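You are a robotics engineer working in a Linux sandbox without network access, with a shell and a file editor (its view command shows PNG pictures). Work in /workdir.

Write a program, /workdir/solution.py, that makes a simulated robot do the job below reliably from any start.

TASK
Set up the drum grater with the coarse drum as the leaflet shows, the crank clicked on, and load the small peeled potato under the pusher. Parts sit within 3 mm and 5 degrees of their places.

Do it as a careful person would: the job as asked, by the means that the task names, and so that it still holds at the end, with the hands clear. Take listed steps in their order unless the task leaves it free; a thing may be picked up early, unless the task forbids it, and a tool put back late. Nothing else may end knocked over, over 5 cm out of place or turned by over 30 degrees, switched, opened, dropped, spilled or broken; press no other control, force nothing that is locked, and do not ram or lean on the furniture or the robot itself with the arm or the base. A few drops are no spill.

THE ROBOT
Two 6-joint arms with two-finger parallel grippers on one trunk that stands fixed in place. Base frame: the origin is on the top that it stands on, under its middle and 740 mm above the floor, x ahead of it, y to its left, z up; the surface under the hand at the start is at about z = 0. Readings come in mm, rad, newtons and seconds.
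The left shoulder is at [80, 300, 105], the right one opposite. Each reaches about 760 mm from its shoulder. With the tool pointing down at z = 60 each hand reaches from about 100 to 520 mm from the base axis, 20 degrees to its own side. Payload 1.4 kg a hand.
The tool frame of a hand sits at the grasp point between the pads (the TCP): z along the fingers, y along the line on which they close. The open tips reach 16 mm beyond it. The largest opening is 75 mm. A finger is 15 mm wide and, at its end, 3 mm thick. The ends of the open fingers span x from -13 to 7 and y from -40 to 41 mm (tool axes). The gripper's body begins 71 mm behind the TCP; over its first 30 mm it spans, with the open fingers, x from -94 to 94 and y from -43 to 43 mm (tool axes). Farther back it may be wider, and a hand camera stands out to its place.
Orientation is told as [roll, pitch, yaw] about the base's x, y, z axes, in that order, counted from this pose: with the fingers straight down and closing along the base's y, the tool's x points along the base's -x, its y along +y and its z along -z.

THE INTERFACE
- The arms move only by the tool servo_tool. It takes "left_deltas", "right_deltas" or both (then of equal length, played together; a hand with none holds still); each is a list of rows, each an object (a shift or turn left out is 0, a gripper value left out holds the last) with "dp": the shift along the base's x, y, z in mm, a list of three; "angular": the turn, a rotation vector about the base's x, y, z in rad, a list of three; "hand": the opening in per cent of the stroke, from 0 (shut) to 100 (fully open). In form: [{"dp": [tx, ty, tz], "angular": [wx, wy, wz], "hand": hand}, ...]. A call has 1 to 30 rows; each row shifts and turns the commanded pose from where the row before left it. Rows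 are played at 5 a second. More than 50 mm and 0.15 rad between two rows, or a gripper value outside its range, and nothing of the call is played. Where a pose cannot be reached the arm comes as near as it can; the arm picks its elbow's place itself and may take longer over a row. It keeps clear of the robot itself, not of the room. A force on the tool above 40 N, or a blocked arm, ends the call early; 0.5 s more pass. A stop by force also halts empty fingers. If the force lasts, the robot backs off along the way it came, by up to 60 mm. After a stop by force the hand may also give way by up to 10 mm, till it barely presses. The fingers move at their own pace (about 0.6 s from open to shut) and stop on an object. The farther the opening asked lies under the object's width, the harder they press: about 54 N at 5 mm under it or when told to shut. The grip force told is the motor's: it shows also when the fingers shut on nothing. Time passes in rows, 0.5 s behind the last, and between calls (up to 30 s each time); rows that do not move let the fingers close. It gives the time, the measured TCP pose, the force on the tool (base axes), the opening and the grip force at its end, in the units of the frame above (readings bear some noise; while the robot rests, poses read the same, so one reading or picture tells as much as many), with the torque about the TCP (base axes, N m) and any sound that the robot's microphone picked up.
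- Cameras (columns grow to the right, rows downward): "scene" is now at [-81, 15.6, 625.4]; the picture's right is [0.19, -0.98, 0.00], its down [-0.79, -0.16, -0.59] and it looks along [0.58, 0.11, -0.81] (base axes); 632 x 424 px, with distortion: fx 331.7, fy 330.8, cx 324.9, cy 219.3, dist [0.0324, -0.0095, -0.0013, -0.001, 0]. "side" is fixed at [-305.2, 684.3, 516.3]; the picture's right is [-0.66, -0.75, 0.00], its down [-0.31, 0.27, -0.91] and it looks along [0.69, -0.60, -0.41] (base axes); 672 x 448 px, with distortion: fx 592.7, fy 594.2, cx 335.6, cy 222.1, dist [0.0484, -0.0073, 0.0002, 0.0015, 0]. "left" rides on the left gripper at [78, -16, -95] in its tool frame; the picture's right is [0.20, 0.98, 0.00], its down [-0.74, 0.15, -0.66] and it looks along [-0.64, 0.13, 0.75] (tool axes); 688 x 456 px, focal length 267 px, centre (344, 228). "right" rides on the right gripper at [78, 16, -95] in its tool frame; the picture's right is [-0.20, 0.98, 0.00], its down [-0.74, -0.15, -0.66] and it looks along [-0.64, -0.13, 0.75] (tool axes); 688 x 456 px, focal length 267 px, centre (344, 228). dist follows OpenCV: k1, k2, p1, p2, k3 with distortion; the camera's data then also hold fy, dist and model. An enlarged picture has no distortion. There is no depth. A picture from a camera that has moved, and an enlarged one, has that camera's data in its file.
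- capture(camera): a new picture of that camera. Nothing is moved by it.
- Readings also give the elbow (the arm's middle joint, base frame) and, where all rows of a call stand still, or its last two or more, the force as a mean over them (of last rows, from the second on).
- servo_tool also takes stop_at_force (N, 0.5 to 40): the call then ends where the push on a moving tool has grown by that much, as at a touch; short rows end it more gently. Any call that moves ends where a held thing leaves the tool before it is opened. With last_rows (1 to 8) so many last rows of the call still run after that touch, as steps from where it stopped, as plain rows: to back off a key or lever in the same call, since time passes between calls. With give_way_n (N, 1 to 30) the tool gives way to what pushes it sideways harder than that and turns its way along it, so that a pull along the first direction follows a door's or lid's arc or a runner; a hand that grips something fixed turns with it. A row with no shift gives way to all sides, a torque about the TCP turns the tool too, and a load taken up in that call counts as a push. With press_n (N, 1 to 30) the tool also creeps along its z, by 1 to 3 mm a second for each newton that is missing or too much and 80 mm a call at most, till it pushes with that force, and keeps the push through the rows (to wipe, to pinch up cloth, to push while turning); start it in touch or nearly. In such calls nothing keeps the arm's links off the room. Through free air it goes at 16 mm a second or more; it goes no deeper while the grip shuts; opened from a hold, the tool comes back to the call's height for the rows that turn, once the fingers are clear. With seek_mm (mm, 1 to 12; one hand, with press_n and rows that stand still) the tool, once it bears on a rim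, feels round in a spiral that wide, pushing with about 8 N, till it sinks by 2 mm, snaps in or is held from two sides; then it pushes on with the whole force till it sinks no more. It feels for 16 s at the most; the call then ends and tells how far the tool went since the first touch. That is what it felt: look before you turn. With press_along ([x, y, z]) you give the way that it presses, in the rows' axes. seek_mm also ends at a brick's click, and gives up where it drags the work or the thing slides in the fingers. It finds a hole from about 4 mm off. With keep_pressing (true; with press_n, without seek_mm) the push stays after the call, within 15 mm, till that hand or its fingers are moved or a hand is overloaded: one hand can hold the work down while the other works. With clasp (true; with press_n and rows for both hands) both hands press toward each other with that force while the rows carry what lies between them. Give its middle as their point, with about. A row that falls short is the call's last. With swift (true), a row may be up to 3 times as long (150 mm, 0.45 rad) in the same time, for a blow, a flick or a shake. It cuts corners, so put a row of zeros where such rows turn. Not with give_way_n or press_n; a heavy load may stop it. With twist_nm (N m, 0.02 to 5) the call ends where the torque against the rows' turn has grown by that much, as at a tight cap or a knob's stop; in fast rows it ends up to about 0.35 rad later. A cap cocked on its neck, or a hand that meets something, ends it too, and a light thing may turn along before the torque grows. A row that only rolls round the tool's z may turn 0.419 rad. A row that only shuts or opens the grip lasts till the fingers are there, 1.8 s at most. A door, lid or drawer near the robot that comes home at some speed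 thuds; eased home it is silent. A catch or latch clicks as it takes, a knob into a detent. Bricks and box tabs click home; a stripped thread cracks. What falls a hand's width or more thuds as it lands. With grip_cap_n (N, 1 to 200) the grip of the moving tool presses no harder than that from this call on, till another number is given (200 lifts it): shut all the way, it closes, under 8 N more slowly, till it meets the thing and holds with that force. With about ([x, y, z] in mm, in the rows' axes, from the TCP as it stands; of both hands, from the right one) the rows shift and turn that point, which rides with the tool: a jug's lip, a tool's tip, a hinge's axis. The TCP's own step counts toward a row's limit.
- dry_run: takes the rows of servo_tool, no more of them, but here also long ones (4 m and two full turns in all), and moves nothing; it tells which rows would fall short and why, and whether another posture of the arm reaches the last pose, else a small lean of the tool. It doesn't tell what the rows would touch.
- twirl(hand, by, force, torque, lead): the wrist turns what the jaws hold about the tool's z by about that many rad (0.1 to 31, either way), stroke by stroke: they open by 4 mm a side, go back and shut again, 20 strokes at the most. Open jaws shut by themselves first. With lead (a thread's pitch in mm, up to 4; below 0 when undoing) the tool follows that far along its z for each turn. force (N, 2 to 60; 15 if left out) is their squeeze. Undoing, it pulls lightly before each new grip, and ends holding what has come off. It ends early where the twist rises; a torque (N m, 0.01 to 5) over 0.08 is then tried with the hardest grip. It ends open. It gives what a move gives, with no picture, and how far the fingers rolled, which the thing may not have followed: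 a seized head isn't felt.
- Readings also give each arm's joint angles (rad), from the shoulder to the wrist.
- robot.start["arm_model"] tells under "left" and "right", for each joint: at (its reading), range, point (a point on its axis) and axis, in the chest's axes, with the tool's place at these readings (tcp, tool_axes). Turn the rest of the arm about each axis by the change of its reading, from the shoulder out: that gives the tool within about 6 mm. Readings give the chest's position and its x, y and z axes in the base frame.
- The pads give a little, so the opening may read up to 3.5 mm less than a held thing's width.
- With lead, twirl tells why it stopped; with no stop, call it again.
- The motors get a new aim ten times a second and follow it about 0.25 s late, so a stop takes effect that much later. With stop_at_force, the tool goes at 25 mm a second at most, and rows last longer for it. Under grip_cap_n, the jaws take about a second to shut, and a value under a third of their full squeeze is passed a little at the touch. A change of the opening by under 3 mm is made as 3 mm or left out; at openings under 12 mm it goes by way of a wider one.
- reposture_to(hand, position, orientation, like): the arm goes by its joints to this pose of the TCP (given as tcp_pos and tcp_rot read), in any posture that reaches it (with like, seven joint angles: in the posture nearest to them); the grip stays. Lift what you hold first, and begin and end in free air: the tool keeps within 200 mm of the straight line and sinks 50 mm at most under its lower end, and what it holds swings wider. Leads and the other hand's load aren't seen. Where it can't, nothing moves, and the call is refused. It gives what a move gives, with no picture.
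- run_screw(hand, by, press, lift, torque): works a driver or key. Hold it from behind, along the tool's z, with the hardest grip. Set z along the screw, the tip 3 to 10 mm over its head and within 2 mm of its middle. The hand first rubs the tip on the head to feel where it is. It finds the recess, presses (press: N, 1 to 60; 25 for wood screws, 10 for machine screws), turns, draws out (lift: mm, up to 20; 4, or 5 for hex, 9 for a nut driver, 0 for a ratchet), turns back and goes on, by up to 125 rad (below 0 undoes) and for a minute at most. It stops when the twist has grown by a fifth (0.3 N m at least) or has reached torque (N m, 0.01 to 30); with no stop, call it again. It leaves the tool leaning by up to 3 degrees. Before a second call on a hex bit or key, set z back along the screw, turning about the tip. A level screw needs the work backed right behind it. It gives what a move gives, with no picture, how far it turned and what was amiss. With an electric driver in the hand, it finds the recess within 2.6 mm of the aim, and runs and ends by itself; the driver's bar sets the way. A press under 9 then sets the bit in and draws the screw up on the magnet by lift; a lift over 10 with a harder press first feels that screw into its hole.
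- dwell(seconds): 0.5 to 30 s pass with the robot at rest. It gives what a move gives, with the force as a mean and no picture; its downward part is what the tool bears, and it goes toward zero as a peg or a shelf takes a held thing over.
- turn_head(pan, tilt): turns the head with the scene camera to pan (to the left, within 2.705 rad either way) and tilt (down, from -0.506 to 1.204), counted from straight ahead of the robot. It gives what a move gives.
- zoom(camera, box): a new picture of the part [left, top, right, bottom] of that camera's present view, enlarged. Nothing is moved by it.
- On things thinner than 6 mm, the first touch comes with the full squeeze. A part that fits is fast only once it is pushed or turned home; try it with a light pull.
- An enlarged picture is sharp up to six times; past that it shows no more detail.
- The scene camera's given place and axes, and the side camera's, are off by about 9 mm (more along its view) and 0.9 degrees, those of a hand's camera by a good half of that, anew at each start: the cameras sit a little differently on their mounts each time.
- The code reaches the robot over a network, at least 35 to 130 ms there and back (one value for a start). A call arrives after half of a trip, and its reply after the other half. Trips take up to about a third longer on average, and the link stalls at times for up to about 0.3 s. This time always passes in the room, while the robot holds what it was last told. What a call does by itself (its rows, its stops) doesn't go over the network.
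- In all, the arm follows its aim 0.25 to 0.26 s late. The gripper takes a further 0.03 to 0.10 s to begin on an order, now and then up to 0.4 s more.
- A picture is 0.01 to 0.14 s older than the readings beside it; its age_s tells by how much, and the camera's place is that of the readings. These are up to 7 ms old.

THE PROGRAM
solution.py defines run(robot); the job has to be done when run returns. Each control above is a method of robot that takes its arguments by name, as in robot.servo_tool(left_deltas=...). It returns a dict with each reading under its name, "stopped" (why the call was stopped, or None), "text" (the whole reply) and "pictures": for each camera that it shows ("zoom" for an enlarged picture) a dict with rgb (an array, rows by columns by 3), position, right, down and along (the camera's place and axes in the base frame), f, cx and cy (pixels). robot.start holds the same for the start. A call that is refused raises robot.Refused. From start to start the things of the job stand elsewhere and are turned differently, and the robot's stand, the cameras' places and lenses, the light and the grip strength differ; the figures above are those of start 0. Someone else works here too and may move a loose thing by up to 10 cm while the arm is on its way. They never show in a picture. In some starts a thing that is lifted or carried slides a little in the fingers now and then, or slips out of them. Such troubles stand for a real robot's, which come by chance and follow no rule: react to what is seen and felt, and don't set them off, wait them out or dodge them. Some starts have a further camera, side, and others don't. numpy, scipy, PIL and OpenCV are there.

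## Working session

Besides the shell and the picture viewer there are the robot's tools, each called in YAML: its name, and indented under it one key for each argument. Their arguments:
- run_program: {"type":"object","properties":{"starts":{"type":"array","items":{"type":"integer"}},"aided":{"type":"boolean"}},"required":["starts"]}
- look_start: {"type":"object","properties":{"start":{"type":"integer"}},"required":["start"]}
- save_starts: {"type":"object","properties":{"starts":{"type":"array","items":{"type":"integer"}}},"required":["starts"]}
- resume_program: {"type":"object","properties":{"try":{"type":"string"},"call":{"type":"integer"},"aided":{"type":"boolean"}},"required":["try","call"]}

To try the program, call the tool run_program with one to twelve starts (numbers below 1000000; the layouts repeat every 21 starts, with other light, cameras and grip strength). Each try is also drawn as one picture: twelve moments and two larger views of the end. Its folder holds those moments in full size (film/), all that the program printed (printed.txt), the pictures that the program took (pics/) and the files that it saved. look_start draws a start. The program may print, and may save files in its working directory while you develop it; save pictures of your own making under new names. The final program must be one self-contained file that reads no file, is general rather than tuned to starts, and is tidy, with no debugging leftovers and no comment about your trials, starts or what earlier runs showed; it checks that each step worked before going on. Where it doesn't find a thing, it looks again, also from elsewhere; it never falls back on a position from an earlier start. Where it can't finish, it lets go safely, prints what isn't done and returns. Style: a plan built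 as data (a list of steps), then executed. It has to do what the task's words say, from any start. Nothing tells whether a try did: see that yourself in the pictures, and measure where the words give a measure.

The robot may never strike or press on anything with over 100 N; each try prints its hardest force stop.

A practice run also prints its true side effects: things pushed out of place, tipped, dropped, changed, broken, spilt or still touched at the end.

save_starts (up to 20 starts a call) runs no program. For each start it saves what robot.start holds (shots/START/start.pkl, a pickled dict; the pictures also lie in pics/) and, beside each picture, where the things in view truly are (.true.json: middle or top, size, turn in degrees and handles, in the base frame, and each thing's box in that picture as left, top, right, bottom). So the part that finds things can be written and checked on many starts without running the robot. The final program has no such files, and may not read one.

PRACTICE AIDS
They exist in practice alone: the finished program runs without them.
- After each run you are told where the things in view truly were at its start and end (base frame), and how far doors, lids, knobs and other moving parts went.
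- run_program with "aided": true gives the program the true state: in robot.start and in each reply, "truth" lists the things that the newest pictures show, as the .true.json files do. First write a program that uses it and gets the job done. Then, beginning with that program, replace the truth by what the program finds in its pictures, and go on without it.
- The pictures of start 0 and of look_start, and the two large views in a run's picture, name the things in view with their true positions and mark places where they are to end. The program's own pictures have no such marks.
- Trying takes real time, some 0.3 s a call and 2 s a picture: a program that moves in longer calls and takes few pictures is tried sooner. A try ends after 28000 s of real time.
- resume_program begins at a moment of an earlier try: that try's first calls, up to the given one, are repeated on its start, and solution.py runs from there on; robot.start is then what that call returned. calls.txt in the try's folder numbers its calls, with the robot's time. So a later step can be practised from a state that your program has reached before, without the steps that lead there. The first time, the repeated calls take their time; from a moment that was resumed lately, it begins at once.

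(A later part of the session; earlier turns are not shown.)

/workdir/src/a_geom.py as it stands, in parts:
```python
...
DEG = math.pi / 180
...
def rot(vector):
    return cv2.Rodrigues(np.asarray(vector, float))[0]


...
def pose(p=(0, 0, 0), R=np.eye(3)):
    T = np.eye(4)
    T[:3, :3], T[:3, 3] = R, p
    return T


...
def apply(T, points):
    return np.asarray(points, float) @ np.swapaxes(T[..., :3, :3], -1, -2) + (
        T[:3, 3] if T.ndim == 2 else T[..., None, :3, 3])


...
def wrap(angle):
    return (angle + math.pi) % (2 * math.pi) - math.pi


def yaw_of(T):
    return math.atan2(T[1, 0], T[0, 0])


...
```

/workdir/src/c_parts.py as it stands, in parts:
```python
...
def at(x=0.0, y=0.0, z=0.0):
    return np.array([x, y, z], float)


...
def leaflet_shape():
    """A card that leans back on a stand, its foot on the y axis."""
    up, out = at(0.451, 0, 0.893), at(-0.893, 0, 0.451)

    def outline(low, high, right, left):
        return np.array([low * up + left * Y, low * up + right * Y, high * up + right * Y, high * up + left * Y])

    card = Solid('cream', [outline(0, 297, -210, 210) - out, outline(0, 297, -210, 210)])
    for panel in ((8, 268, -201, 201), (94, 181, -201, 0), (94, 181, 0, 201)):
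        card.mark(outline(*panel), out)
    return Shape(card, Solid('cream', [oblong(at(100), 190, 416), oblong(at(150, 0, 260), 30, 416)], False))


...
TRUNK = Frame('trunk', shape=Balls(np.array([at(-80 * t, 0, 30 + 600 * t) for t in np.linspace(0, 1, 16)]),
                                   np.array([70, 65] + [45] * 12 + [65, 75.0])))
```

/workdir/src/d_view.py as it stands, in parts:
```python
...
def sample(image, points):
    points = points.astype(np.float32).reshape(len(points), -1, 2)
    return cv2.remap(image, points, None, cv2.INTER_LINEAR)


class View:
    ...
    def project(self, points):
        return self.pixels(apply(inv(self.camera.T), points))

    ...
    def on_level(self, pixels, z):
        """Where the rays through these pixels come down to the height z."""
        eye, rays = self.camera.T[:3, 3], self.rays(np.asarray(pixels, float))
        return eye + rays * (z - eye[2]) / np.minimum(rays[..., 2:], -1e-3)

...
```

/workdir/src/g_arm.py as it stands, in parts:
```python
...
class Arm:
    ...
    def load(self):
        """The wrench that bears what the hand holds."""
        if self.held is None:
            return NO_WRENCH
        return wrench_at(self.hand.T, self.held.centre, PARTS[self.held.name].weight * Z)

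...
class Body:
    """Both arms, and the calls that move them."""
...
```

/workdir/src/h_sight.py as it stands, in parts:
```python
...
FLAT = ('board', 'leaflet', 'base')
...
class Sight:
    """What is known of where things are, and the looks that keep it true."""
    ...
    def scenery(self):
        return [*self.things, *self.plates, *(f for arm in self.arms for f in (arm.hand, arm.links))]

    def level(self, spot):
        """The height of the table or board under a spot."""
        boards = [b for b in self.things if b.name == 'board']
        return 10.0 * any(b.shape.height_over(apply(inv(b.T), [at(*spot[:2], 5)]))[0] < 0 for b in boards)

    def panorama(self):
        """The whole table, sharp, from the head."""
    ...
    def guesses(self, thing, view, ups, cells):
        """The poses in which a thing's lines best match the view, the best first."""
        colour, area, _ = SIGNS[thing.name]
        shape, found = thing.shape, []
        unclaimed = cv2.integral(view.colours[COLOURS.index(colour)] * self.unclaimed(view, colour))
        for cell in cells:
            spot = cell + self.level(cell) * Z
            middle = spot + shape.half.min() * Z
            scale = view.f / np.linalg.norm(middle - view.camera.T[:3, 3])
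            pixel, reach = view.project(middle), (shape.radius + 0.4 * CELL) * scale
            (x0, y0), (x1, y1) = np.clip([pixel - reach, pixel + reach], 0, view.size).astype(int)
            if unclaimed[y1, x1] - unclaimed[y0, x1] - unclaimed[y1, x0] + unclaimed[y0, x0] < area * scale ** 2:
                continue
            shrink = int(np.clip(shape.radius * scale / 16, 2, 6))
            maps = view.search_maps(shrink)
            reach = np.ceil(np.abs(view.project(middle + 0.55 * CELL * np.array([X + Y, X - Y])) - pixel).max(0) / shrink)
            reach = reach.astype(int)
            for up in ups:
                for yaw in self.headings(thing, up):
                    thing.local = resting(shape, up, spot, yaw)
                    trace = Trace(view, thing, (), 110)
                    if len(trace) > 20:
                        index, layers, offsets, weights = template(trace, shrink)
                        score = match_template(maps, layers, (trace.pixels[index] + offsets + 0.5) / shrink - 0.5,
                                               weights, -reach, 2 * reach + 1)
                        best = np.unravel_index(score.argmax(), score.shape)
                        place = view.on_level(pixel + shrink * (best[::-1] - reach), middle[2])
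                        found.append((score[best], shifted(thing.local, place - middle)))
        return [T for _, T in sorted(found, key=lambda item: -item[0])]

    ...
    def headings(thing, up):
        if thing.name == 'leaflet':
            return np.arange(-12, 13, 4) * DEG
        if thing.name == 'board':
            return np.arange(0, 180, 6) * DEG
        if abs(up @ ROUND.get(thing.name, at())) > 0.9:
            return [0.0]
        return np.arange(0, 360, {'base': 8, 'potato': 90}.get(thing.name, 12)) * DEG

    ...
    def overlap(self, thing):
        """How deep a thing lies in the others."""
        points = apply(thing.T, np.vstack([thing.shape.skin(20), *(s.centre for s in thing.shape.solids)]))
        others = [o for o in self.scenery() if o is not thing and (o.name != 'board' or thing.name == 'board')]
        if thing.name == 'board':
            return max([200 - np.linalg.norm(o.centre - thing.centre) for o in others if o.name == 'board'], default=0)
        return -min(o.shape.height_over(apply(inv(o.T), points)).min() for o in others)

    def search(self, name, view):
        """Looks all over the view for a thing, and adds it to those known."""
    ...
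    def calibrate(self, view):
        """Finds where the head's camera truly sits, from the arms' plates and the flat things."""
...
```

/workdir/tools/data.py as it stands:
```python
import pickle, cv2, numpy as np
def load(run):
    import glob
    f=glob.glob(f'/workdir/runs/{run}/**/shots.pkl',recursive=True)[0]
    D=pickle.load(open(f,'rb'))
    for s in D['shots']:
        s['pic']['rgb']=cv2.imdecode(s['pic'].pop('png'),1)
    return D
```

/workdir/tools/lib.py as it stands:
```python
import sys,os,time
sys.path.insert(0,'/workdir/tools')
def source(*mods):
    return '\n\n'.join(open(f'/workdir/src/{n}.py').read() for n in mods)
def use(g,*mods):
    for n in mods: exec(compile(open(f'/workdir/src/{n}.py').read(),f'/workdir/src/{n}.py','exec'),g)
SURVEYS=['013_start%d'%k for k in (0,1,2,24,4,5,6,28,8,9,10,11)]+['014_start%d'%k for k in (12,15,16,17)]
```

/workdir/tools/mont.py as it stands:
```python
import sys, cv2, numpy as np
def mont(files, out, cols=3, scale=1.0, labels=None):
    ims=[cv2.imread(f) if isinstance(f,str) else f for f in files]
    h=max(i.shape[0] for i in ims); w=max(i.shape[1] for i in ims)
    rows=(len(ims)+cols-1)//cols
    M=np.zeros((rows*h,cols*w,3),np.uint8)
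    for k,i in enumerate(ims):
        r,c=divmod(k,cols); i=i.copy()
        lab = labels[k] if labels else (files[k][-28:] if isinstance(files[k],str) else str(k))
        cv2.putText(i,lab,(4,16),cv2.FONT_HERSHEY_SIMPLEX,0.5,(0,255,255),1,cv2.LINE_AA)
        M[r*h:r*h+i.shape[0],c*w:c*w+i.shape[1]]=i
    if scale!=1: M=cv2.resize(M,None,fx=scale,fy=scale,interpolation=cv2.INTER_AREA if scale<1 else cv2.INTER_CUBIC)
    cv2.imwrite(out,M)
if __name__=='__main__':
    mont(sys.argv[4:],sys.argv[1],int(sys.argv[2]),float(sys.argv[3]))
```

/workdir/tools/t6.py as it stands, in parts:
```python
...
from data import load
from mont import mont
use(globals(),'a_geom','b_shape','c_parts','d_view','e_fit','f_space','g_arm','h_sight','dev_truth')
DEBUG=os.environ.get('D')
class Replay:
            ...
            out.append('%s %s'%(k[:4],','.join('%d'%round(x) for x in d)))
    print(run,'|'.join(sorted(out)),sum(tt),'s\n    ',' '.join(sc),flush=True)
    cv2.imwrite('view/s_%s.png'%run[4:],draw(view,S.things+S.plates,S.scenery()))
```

View /workdir/view/a.png

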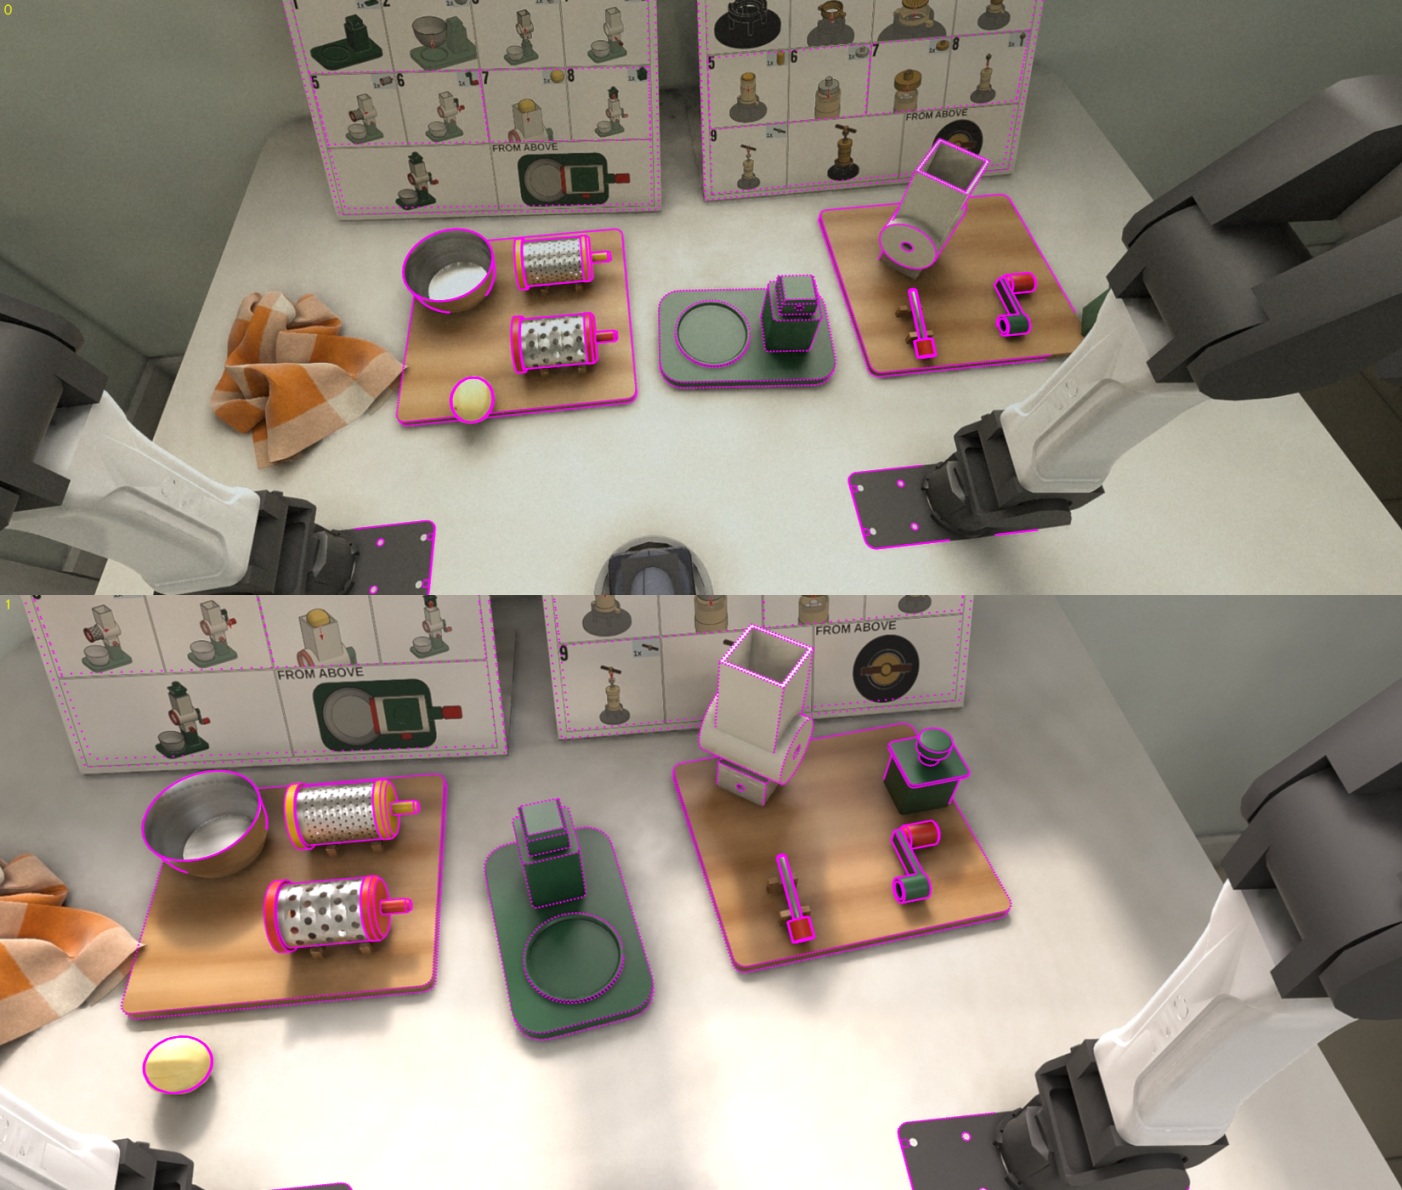

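```bash
cd /workdir && cat > tools/t7.py <<'EOF'
exec(open('/workdir/tools/t6.py').read().split("if __name__")[0])
a=26.8*DEG
acc=[]
for run in ['013_start0','013_start8','013_start2','013_start5']:
    D=load(run); B=Body(Replay(D)); S=Sight(B); v=S.panorama()
    for name in ('board','board','base'): S.search(name,v)
    S.calibrate(v)
    for n,t in D['extra'].items():
        if 'leaflet' in n:
            T=pose([*t['centre'][:2],0],rot(Z*(t['yaw']+90)*DEG))
            u,w=np.meshgrid(np.arange(240,-240,-1.),np.arange(330,-30,-1.))
            P=np.stack([-96.5+w*math.sin(a),u,w*math.cos(a)],-1)
            px=v.project(apply(T,P.reshape(-1,3))).reshape(360,480,2)
            im=sample(v.rgb,px)[...,1]
            from scipy.signal import find_peaks
            def pk(p,ax):
                p=cv2.GaussianBlur(p[None].astype(np.float32),(0,0),3)[0]-p
                return [(int(ax[i])) for i in find_peaks(p,height=3.5)[0]]
            print(run,'rows',pk(np.median(im[:,60:420],1),w[:,0]),'cols low',pk(np.median(im[250:310],0),u[0]),'cols high',pk(np.median(im[75:140],0),u[0]))
EOF
cd tools && OMP_NUM_THREADS=1 python t7.py
```

```text
013_start0 rows [316, 306, 274, 216, 213, 209, 199, 189, 114, 112, 100, 54, 11, 2, -19] cols low [212, 201, 107, 101, 98, 92, 89, 87, 85, 0, -32, -40, -88, -98, -130, -139, -142, -202, -212, -221] cols high [206, 195, 160, 141, 119, 96, 64, 6, -4, -56, -64, -67, -103, -152, -154, -156, -159, -166, -170, -203, -213]
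013_start0 rows [314, 306, 275, 218, 210, 205, 194, 187, 100, 11, 2] cols low [211, 201, 157, 152, 146, 101, 46, -7, -51, -97, -133, -156, -202, -212] cols high [211, 201, 179, 172, 132, 124, 101, 65, 39, 37, 2, -26, -30, -33, -48, -64, -67, -98, -140, -155, -197, -208]
013_start8 rows [314, 306, 275, 217, 212, 205, 194, 188, 100, 11, 2] cols low [218, 211, 201, 152, 150, 101, 34, 28, 26, 17, -51, -97, -121, -132, -156, -202, -212] cols high [213, 202, 181, 133, 125, 103, 68, 41, 39, 4, -24, -28, -31, -39, -46, -56, -62, -65, -96, -138, -153, -195, -205]
013_start8 rows [315, 305, 274, 215, 213, 206, 198, 188, 114, 111, 99, 54, 42, 10, 2] cols low [212, 201, 108, 102, 99, 93, 90, 88, 86, 1, -31, -40, -84, -87, -97, -129, -137, -141, -201, -211] cols high [207, 197, 144, 120, 98, 67, 9, -1, -54, -61, -65, -101, -149, -151, -153, -156, -163, -167, -200, -210]
013_start2 rows [306, 274, 216, 213, 199, 187, 114, 111, 99, 53, 10, 2] cols low [212, 202, 108, 102, 99, 93, 91, 88, 85, 1, -31, -40, -87, -96, -105, -129, -137, -142, -201, -211, -231] cols high [206, 196, 142, 119, 97, 65, 25, 7, -2, -55, -63, -67, -102, -151, -153, -155, -158, -164, -169, -201, -212, -230]
013_start2 rows [316, 306, 275, 218, 211, 206, 194, 188, 100, 11, 2] cols low [231, 228, 211, 201, 157, 152, 146, 101, 33, 17, 7, -29, -42, -45, -100, -121, -132, -156, -201, -212] cols high [239, 229, 211, 201, 179, 171, 131, 124, 102, 67, 37, 2, -25, -29, -32, -44, -47, -51, -63, -67, -97, -139, -154, -196, -206]
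013_start5 rows [316, 307, 276, 219, 212, 206, 195, 189, 101, 12, 3, -26] cols low [215, 212, 201, 156, 151, 146, 100, 32, 17, -51, -99, -142, -148, -155, -202, -213] cols high [213, 202, 180, 133, 126, 103, 66, 38, 3, -23, -28, -62, -67, -97, -139, -153, -196, -206]
013_start5 rows [314, 308, 276, 216, 214, 209, 203, 200, 189, 113, 101, 55, 44, 12, 3] cols low [212, 201, 108, 102, 99, 93, 91, 88, 86, 1, -31, -39, -87, -97, -129, -138, -141, -201, -211] cols high [206, 196, 163, 154, 150, 142, 120, 97, 65, 8, -2, -56, -61, -63, -66, -102, -150, -153, -157, -163, -165, -168, -201, -211]
```

```bash
cd /workdir && python - <<'EOF'
s=open('src/c_parts.py').read()
s=s.replace("[outline(0, 297, -210, 210) - out, outline(0, 297, -210, 210)]","[outline(2, 305, -210, 210) - out, outline(2, 305, -210, 210)]")
s=s.replace("((8, 268, -201, 201), (94, 181, -201, 0), (94, 181, 0, 201))","((11, 275, -201, 201), (100, 188, -201, 0), (100, 188, 0, 201))")
s=s.replace("at(150, 0, 260), 30, 416","at(154, 0, 266), 30, 416")
open('src/c_parts.py','w').write(s)
s=open('src/h_sight.py').read()
s=s.replace("""                        place = view.on_level(pixel + shrink * (best[::-1] - reach), middle[2])
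""","""                        there = pixel + shrink * (best[::-1] - reach)
                        rise = 0 if thing.name in FLAT else self.level(view.on_level(there, middle[2])) - spot[2]
                        place = view.on_level(there, middle[2] + rise)
""")
s=s.replace("spot = cell + self.level(cell) * Z","spot = cell if thing.name in FLAT else cell + self.level(cell) * Z")
s=s.replace("""        if thing.name == 'board':
            return max([200 - np.linalg.norm(o.centre - thing.centre) for o in others if o.name == 'board'], default=0)
""","""        if thing.name in FLAT:
            return max([2 * thing.shape.half[1] - 30 - np.linalg.norm(o.centre - thing.centre)
                        for o in self.things if o.name == thing.name], default=0)
""").replace(" and (o.name != 'board' or thing.name == 'board')]"," and o.name != 'board']")
open('src/h_sight.py','w').write(s)
EOF
export OMP_NUM_THREADS=1; python tools/t6.py 013_start{0,1,2,24,4,5,6,28} > /tmp/o1 & python tools/t6.py 013_start{8,9,10,11} 014_start{12,15,16,17}; wait; cat /tmp/o1
```

```text
013_start8 base 0,0,0|boar -1,-1|boar 0,0|bowl 2,1,-2|cran 1,-1,-1|drum 2,2,-4|fine 1,1,-2|hous 0,0,0|leaf 3,0|leaf 3,1|pin -3,3,5|pota 0,-1,1|push 3,-3,-4 28 s
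     boa 90/89/64 boa 62/59/51 lea 82/80/73 lea 73/71/71 bas 74/69/66 0 90/63/78/70/73/87/87 dru 66/66/56 fin 67/64/57 pus 64/63/63 pot 90/90/67 cra 65/54/39 pin 53/45/30 hou 83/79/53 bow 81/72/26
013_start9 base 1,1,0|boar 0,0|boar 0,0|bowl 3,2,-3|cran 1,-1,0|drum 0,1,0|fine 1,1,-1|hous 0,0,0|leaf 1,-1|leaf 3,0|pin 0,0,1|pota -1,0,0|push 1,-1,0 19 s
     boa 68/60/47 boa 60/59/44 lea 67/66/65 lea 62/62/62 bas 62/60/56 0 71/59/65/61/59/74/80 dru 65/62/54 fin 66/54/53 pus 67/66/64 pot 60/60/55 cra 62/48/48 pin 67/55/26 hou 84/81/69 bow 81/67/56
013_start10 base 0,0,0|boar 0,0|boar 0,0|bowl 2,2,-3|cran 1,-1,-1|drum -1,1,1|fine 0,1,-1|hous 1,0,0|leaf 1,-1|leaf 2,1|pin 0,1,2|pota -1,0,0|push 1,-1,-1 20 s
     boa 69/61/60 boa 60/52/45 lea 82/81/65 lea 71/66/65 bas 64/61/59 0 71/59/69/63/63/84/86 dru 68/68/59 fin 68/67/42 pus 69/69/65 pot 92/92/68 cra 63/51/51 pin 56/47/32 hou 77/75/70 bow 76/72/25
013_start11 base 1,0,0|boar 0,-1|boar 0,0|bowl -407,-345,-11|cran 0,0,1|drum 0,1,-1|fine 1,2,-2|hous 1,0,0|leaf 2,-1|leaf 2,0|pin 0,1,1|pota -1,0,-1|push 0,0,0 21 s
     boa 70/68/62 boa 68/64/63 lea 77/76/68 lea 70/69/68 bas 62/62/57 0 70/70/73/65/64/86/87 dru 54/54/44 fin 71/71/63 pus 66/66/62 pot 88/88/66 cra 62/31/30 pin 65/55/49 hou 85/67/62 bow 73/72/50
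014_start12 base 0,-1,0|boar 0,-1|boar 0,1|bowl 2,1,-2|cran 1,-1,-2|drum 0,0,-2|fine 0,1,-1|hous -1,0,1|leaf 3,-1|leaf 3,1|pin 0,1,2|pota 0,1,0|push 4,-6,-7 28 s
     boa 85/54/53 boa 53/51/42 lea 80/79/75 lea 74/72/61 bas 74/59/39 0 85/52/79/72/76/84/85 dru 71/69/64 fin 63/60/56 pus 67/66/66 pot 66/66/65 cra 65/56/47 pin 60/49/28 hou 84/84/49 bow 81/38/27
014_start15 base 0,0,0|boar -1,0|boar 0,-1|bowl 1,0,-2|cran 0,-1,-1|drum 1,0,-2|fine 1,1,-2|hous -2,0,0|leaf 1,2|leaf 3,-1|pin -1,1,2|pota 0,0,1|push 3,-5,-4 29 s
     boa 86/85/59 boa 59/57/46 lea 82/80/75 lea 80/75/67 bas 66/61/57 0 86/61/76/70/65/78/67 dru 70/68/53 fin 64/63/56 pus 72/71/69 pot 66/65/46 cra 56/47/26 pin 56/54/46 hou 73/73/54 bow 82/69/27
014_start16 base 0,0,0|boar 0,-1|boar 0,0|bowl 3,2,-3|cran 1,-1,-1|drum 0,1,-1|fine 1,1,-2|hous 0,-1,0|leaf 4,-1|leaf 4,1|pin 0,-1,0|pota 0,0,0|push 1,-1,-2 21 s
     boa 75/73/56 boa 56/42/41 lea 82/72/61 lea 72/71/70 bas 65/43/34 0 71/56/78/67/65/85/86 dru 65/49/38 fin 59/56/42 pus 43/42/40 pot 47/47/46 cra 61/51/22 pin 65/51/35 hou 72/69/67 bow 80/66/26
014_start17 base 0,0,0|boar 0,-1|boar 0,0|bowl 2,1,-2|cran 1,0,0|drum -1,1,0|fine 1,1,-1|hous 0,0,1|leaf 2,-2|leaf 2,0|pin 1,0,1|pota -1,0,0|push 6,-6,-8 21 s
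     boa 74/61/56 boa 61/52/52 lea 77/70/57 lea 70/65/63 bas 68/67/62 0 78/63/68/65/69/86/86 dru 69/67/61 fin 71/69/61 pus 65/64/63 pot 82/82/75 cra 65/62/54 pin 57/55/49 hou 82/80/72 bow 77/75/59
013_start0 base 0,0,0|boar 0,0|boar 0,0|bowl 3,2,-4|cran -1,0,0|drum 0,1,0|fine 0,1,0|hous 0,0,1|leaf 3,-2|leaf 4,1|pin -2,1,4|pota 0,0,1|push 2,-1,-2 19 s
     boa 67/62/60 boa 62/60/52 lea 79/77/76 lea 77/74/71 bas 64/59/35 0 68/63/76/74/64/62/74 dru 66/65/56 fin 63/61/52 pus 60/59/56 pot 67/66/51 cra 53/46/22 pin 52/49/44 hou 81/79/65 bow 75/69/57
013_start1 base 0,0,0|boar 0,-1|boar 0,0|bowl 2,1,-3|cran 1,-1,-2|drum 1,2,-3|fine 0,1,-1|hous 1,-2,-1|leaf 4,0|pin -1,1,2|pota 0,0,-2|push 0,-1,0 20 s
     boa 70/69/65 boa 66/65/65 lea 80/79/74 lea 74/74/71 bas 72/66/66 0 69/65/77/71/72/85/86 dru 63/56/50 fin 60/59/50 pus 66/64/64 pot 92/92/55 cra 60/56/50 pin 62/53/33 hou 72/68/40 bow 79/61/25
013_start2 base -1,0,0|boar -1,0|boar 0,0|bowl 1,1,-2|cran 0,0,-1|drum -1,1,0|fine 0,1,-1|hous 2,-1,-2|leaf 2,-1|leaf 3,0|pin -2,1,4|pota 1,1,0|push 3,-3,-6 20 s
     boa 82/74/60 boa 74/67/60 lea 83/77/74 lea 77/74/71 bas 69/64/62 0 82/74/77/72/69/86/86 dru 67/65/56 fin 74/73/44 pus 73/72/72 pot 73/73/69 cra 60/50/46 pin 52/50/41 hou 76/71/69 bow 79/69/28
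013_start24 base 0,0,0|boar 0,-1|boar 0,-1|bowl 0,1,-1|cran 1,-1,-2|drum 1,0,-2|fine 1,2,-2|hous 2,-2,-1|leaf 4,0|pin -2,2,5|pota 1,2,0|push 0,0,0 20 s
     boa 72/70/62 boa 62/57/43 lea 70/70/61 lea 61/57/54 bas 72/40/37 0 73/63/76/57/71/85/85 dru 69/67/61 fin 64/62/55 pus 67/67/66 pot 75/74/61 cra 78/59/21 pin 49/46/40 hou 68/66/64 bow 78/68/25
013_start4 base 1,0,0|boar 0,-1|boar 0,1|bowl 3,2,-3|cran 1,0,0|drum -1,0,0|fine 1,1,-1|hous 1,0,-1|leaf 3,-1|leaf 3,1|pin 1,0,0|pota 0,0,0|push 1,-1,-1 20 s
     boa 76/73/72 boa 73/71/69 lea 79/78/74 lea 73/71/71 bas 62/56/53 0 77/75/75/70/63/86/86 dru 62/62/49 fin 69/57/56 pus 66/65/61 pot 82/81/70 cra 64/53/27 pin 55/48/34 hou 74/68/41 bow 76/70/61
MISSING pusher
013_start5 base 0,0,0|boar 0,-1|boar 0,0|bowl 2,1,-4|cran 1,-1,-1|drum 1,1,-3|fine 2,2,-2|hous 0,-1,0|leaf 3,2|leaf 4,-1|pin -2,1,3|pota -1,0,0 21 s
     boa 71/69/50 boa 50/50/48 lea 75/68/64 lea 64/63/59 bas 59/50/33 0 73/49/76/62/59/88/87 dru 64/63/56 fin 56/56/47 pus 20/20/17 pot 66/66/51 cra 55/52/38 pin 52/43/30 hou 76/61/41 bow 85/73/27
013_start6 base 0,0,0|boar 0,-1|boar 0,0|bowl 3,1,-3|cran 1,-2,-1|drum 1,2,-4|fine 1,1,-2|hous 2,-1,-2|leaf 3,0|leaf 3,2|pin -2,2,5|pota 0,1,0|push -1,1,1 29 s
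     boa 77/64/63 boa 63/63/61 lea 81/78/72 lea 72/71/71 bas 64/57/56 0 76/64/75/68/65/87/87 dru 63/63/49 fin 53/52/41 pus 64/64/63 pot 86/86/75 cra 59/54/54 pin 51/46/24 hou 69/65/61 bow 74/63/27
013_start28 base 0,0,0|boar 0,-1|boar 0,0|bowl 1,1,-3|cran 1,-1,-1|drum 0,0,-2|fine 1,1,-1|hous 0,0,0|leaf 3,-1|leaf 3,1|pin -2,2,3|pota -1,0,0|push 0,-1,-1 20 s
     boa 72/65/65 boa 65/65/44 lea 80/78/77 lea 76/75/72 bas 70/63/63 0 73/66/77/69/69/83/81 dru 70/67/63 fin 61/59/45 pus 74/74/71 pot 76/76/69 cra 60/41/25 pin 57/52/37 hou 87/65/39 bow 77/63/43
```

```bash
cd /workdir && python - <<'EOF'
s=open('src/h_sight.py').read()
s=s.replace("others = [o for o in self.scenery() if o is not thing and o.name != 'board']","others = [o for o in self.scenery() + [TRUNK] if o is not thing and o.name != 'board']")
open('src/h_sight.py','w').write(s)
s=open('tools/t6.py').read()
s=s.replace("""    print(run,'|'.join(sorted(out)),sum(tt),'s\\n    ',' '.join(sc),flush=True)""","""    E=D['extra']; o=[]
    for k,n in (('housing','grater housing'),('pusher','potato pusher'),('base','drum grater base'),('pin','locking pin'),('crank','grater crank')):
        for f in S.things:
            if f.name==k: o.append('%s %d (tilt %d/%d)'%(k,wrap(yaw_of(f.T)-E[n]['yaw']*DEG)/DEG,math.acos(f.T[2,2])/DEG,E[n]['tilt']))
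    print(run,' '.join(o),flush=True)
    pickle.dump([(f.name,f.T) for f in S.things],open('view/things_%s.pkl'%run.split('start')[1],'wb'))""").replace("from mont import mont","from mont import mont\nimport pickle")
open('tools/t6.py','w').write(s)
EOF
export OMP_NUM_THREADS=1; python tools/t6.py 013_start{0,1,2,24,4,5,6,28} > /tmp/o1 & python tools/t6.py 013_start{8,9,10,11} 014_start{12,15,16,17}; wait; cat /tmp/o1
```

```text
013_start8 housing 75 (tilt 89/90) pusher 177 (tilt 15/17) base 0 (tilt 0/0) pin 87 (tilt 20/70) crank -89 (tilt 89/90)
013_start9 housing 0 (tilt 0/0) pusher 179 (tilt 0/0) base 0 (tilt 0/0) pin 87 (tilt 21/70) crank -90 (tilt 89/90)
013_start10 housing 0 (tilt 0/0) pusher 0 (tilt 0/0) base 0 (tilt 0/0) pin 86 (tilt 21/70) crank -90 (tilt 90/90)
013_start11 housing 0 (tilt 0/0) pusher -178 (tilt 1/0) base 0 (tilt 0/0) pin 87 (tilt 22/71) crank -90 (tilt 89/90)
014_start12 housing -77 (tilt 90/90) pusher 179 (tilt 14/15) base 0 (tilt 0/0) pin 86 (tilt 23/70) crank -89 (tilt 89/90)
014_start15 housing 93 (tilt 90/90) pusher 178 (tilt 12/14) base 0 (tilt 0/0) pin 88 (tilt 23/70) crank -89 (tilt 90/90)
014_start16 housing 0 (tilt 0/0) pusher -179 (tilt 2/0) base 0 (tilt 0/0) pin 87 (tilt 20/70) crank -89 (tilt 90/90)
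014_start17 housing 0 (tilt 0/0) pusher -179 (tilt 16/15) base 0 (tilt 0/0) pin 86 (tilt 21/70) crank -89 (tilt 89/90)
013_start0 housing 0 (tilt 0/0) pusher 0 (tilt 0/0) base 0 (tilt 0/0) pin 87 (tilt 23/70) crank -89 (tilt 89/90)
013_start1 housing 0 (tilt 0/0) pusher 179 (tilt 0/0) base 0 (tilt 0/0) pin 86 (tilt 21/70) crank -89 (tilt 90/90)
013_start2 housing 0 (tilt 0/0) pusher 0 (tilt 9/10) base 0 (tilt 0/0) pin 85 (tilt 18/70) crank -90 (tilt 89/90)
013_start24 housing 0 (tilt 0/0) pusher -179 (tilt 0/0) base 0 (tilt 0/0) pin 87 (tilt 21/70) crank -90 (tilt 89/90)
013_start4 housing 0 (tilt 0/0) pusher 178 (tilt 0/0) base 0 (tilt 0/0) pin 86 (tilt 21/71) crank -89 (tilt 89/90)
MISSING pusher
013_start5 housing 0 (tilt 0/0) base 0 (tilt 0/0) pin 86 (tilt 20/70) crank -90 (tilt 89/90)
013_start6 housing 0 (tilt 93/93) pusher -178 (tilt 1/0) base 0 (tilt 0/0) pin 87 (tilt 20/70) crank -90 (tilt 89/90)
013_start28 housing 0 (tilt 0/0) pusher 0 (tilt 0/0) base 0 (tilt 0/0) pin 85 (tilt 19/70) crank -90 (tilt 89/90)
```

```bash
cd /workdir && cat src/dev_e5.py | head -40; head -c 1500 runs/012_start0/printed.txt; ls runs/012_start0 runs/012_start0/film
```

```text
def run(robot):
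    s=Dev(robot); robot=s.robot; a='right'
    T={t['name']:t for t in robot.start['truth']}
    th=truth_things(T); obst=list(th.values())+[TRUNK]
    q={b:inverse(b,s.cmd[b])[0] for b in SIDE}
    s.go(**{b:[q[b][0],-0.1,1.55,1.3,0,0] for b in SIDE})
    s.go(left=PARK['left'],right=[0.3,-0.2,1.7,0.9,0,0])
    log=[]
    def rec(tag): log.append((tag,inverse(a,s.cmd[a])[0],inverse(a,read_pose(s.r,a))[0],s.r[a+'_ft_force'],s.r[a+'_ft_torque'],s.r['time_s']))
    q0=np.array([0.3,-0.2,1.7,0.9,0.3,0.3]); s.go(right=q0); rec('start')
    for k in []:
        s.r=robot.servo_tool(right_deltas=s.rows(a,[forward(a,q0+k*0.004)])+[{}]); rec('step')
    B=th['drum grater base'].T
    def G(z,yaw=0): return B@turn(Z*yaw)@frame(at(45,0,z),-Z,Y)
    for flip in (0,math.pi,math.pi/2,-math.pi/2):
        F=pose(R=rot(Z*flip))
        if min(inverse(a,G(z,y)@F)[1] for z in (70,130) for y in (0,-1.0))>0.05: break
    sp=Space(a,75,obst)
    for w in sp.route(inverse(a,s.cmd[a])[0],inverse(a,G(135)@F)[0]): s.go(right=w); print(w.round(2),inverse(a,read_pose(s.r,a))[0].round(2))
    print(s.r['text'][600:]); return
    s.cap(a,'above')
    s.line(a,G(70)@F,10); rec('down')
    s.r=robot.servo_tool(right_deltas=[{'hand':0},{},{},{}]); rec('grip'); print(s.r['text'][:700])
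    s.line(a,G(100)@F,5); rec('lift'); s.r=robot.dwell(seconds=1); rec('dwell'); s.cap('scene','lift'); 
    print([t for t in robot.capture(camera='scene')['truth'] if 'base' in t['name']])
    s.line(a,G(100,-1.0)@F,10); rec('turn')
    s.line(a,G(72,-1.0)@F,5); rec('set')
    for k in range(1,9):
        s.line(a,G(72-4*k,-1.0)@F,5); rec('push')
    s.line(a,G(0,-1.0)@F,5,stop_at_force=8); rec('stop'); print(s.r['text'][:500])
    s.r=robot.dwell(seconds=1); rec('dwell')
    s.r=robot.servo_tool(right_deltas=[{'dp':[0,0,5]}]*4); rec('up20')
    s.r=robot.servo_tool(right_deltas=[{'hand':100},{},{},{}]); rec('open')
    s.r=robot.servo_tool(right_deltas=[{'dp':[0,0,10]}]*8); rec('up80')
    for tag,qc,qr,F,M,t in log:
        if tag!='step': print(tag,forward(a,qc)[:3,3].round(1),forward(a,qr)[:3,3].round(1),(qc-qr).round(3),F,M)
    s.save(log)
keys ['chest axes', 'chest position', 'head pan, tilt', "left joints allow a turn about the tool's z of", 'left_elbow', 'left_finger_force', 'left_ft_force', 'left_ft_torque', 'left_joint angles', 'left_opening', 'left_tcp_pos', 'left_tcp_rot', 'pictures', "right joints allow a turn about the tool's z of", 'right_elbow', 'right_finger_force', 'right_ft_force', 'right_ft_torque', 'right_joint angles', 'right_opening', 'right_tcp_pos', 'right_tcp_rot', 'stopped', 'text', 'time_s', 'truth']
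(array([ 0.82782566,  0.47648233,  1.46284813,  0.88167153,  0.3905591 ,
       -0.8535637 ]), np.float64(0.6543284707281587)) (array([ 0.87940377,  0.20633255,  1.72885683,  0.71018697, -0.06413029,
        0.11782333]), np.float64(0.8258130346201078))
keys ['taken']
keys ['left_mean force', 'right_mean force']
50.1 54.7
[{'name': 'drum grater base', 'centre': [289.0, 38.0, 52.0], 'size': [190.0, 116.0, 104.0], 'yaw': 10.0, 'tilt': 0, 'foot_top_z': [0.0, 104.0]}]
23 servo_tool stopped in row 6 (right hand): the force on the tool changed by as much as was asked; the commanded pose now lies on the row's line, as far along as the tool got
keys ['stopped in row 6 (right hand)']
STOPPED stopped in row 6 (right hand): the force on the tool changed by as much as was asked; the commanded pose now lies on the row's line, as far along as the tool got
start [ 358.4 -143.2  243.6] [ 361.1 -149.1  240.6] [ 0.007 -0.015  0.015 -0.022  0.022  0.018] [2.3, -0.1, 1.3] [-0.04, -0.01, -0.03]
down [333.3  45.8 runs/012_start0:
calls.txt
film
film.png
pics
printed.txt
shots.pkl
solution.py

runs/012_start0/film:
00_0s.png
01_6s.png
02_13s.png
03_13s.png
04_18s.png
05_20s.png
06_20s.png
07_25s.png
08_31s.png
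09_31s.png
10_38s.png
11_40s.png
```

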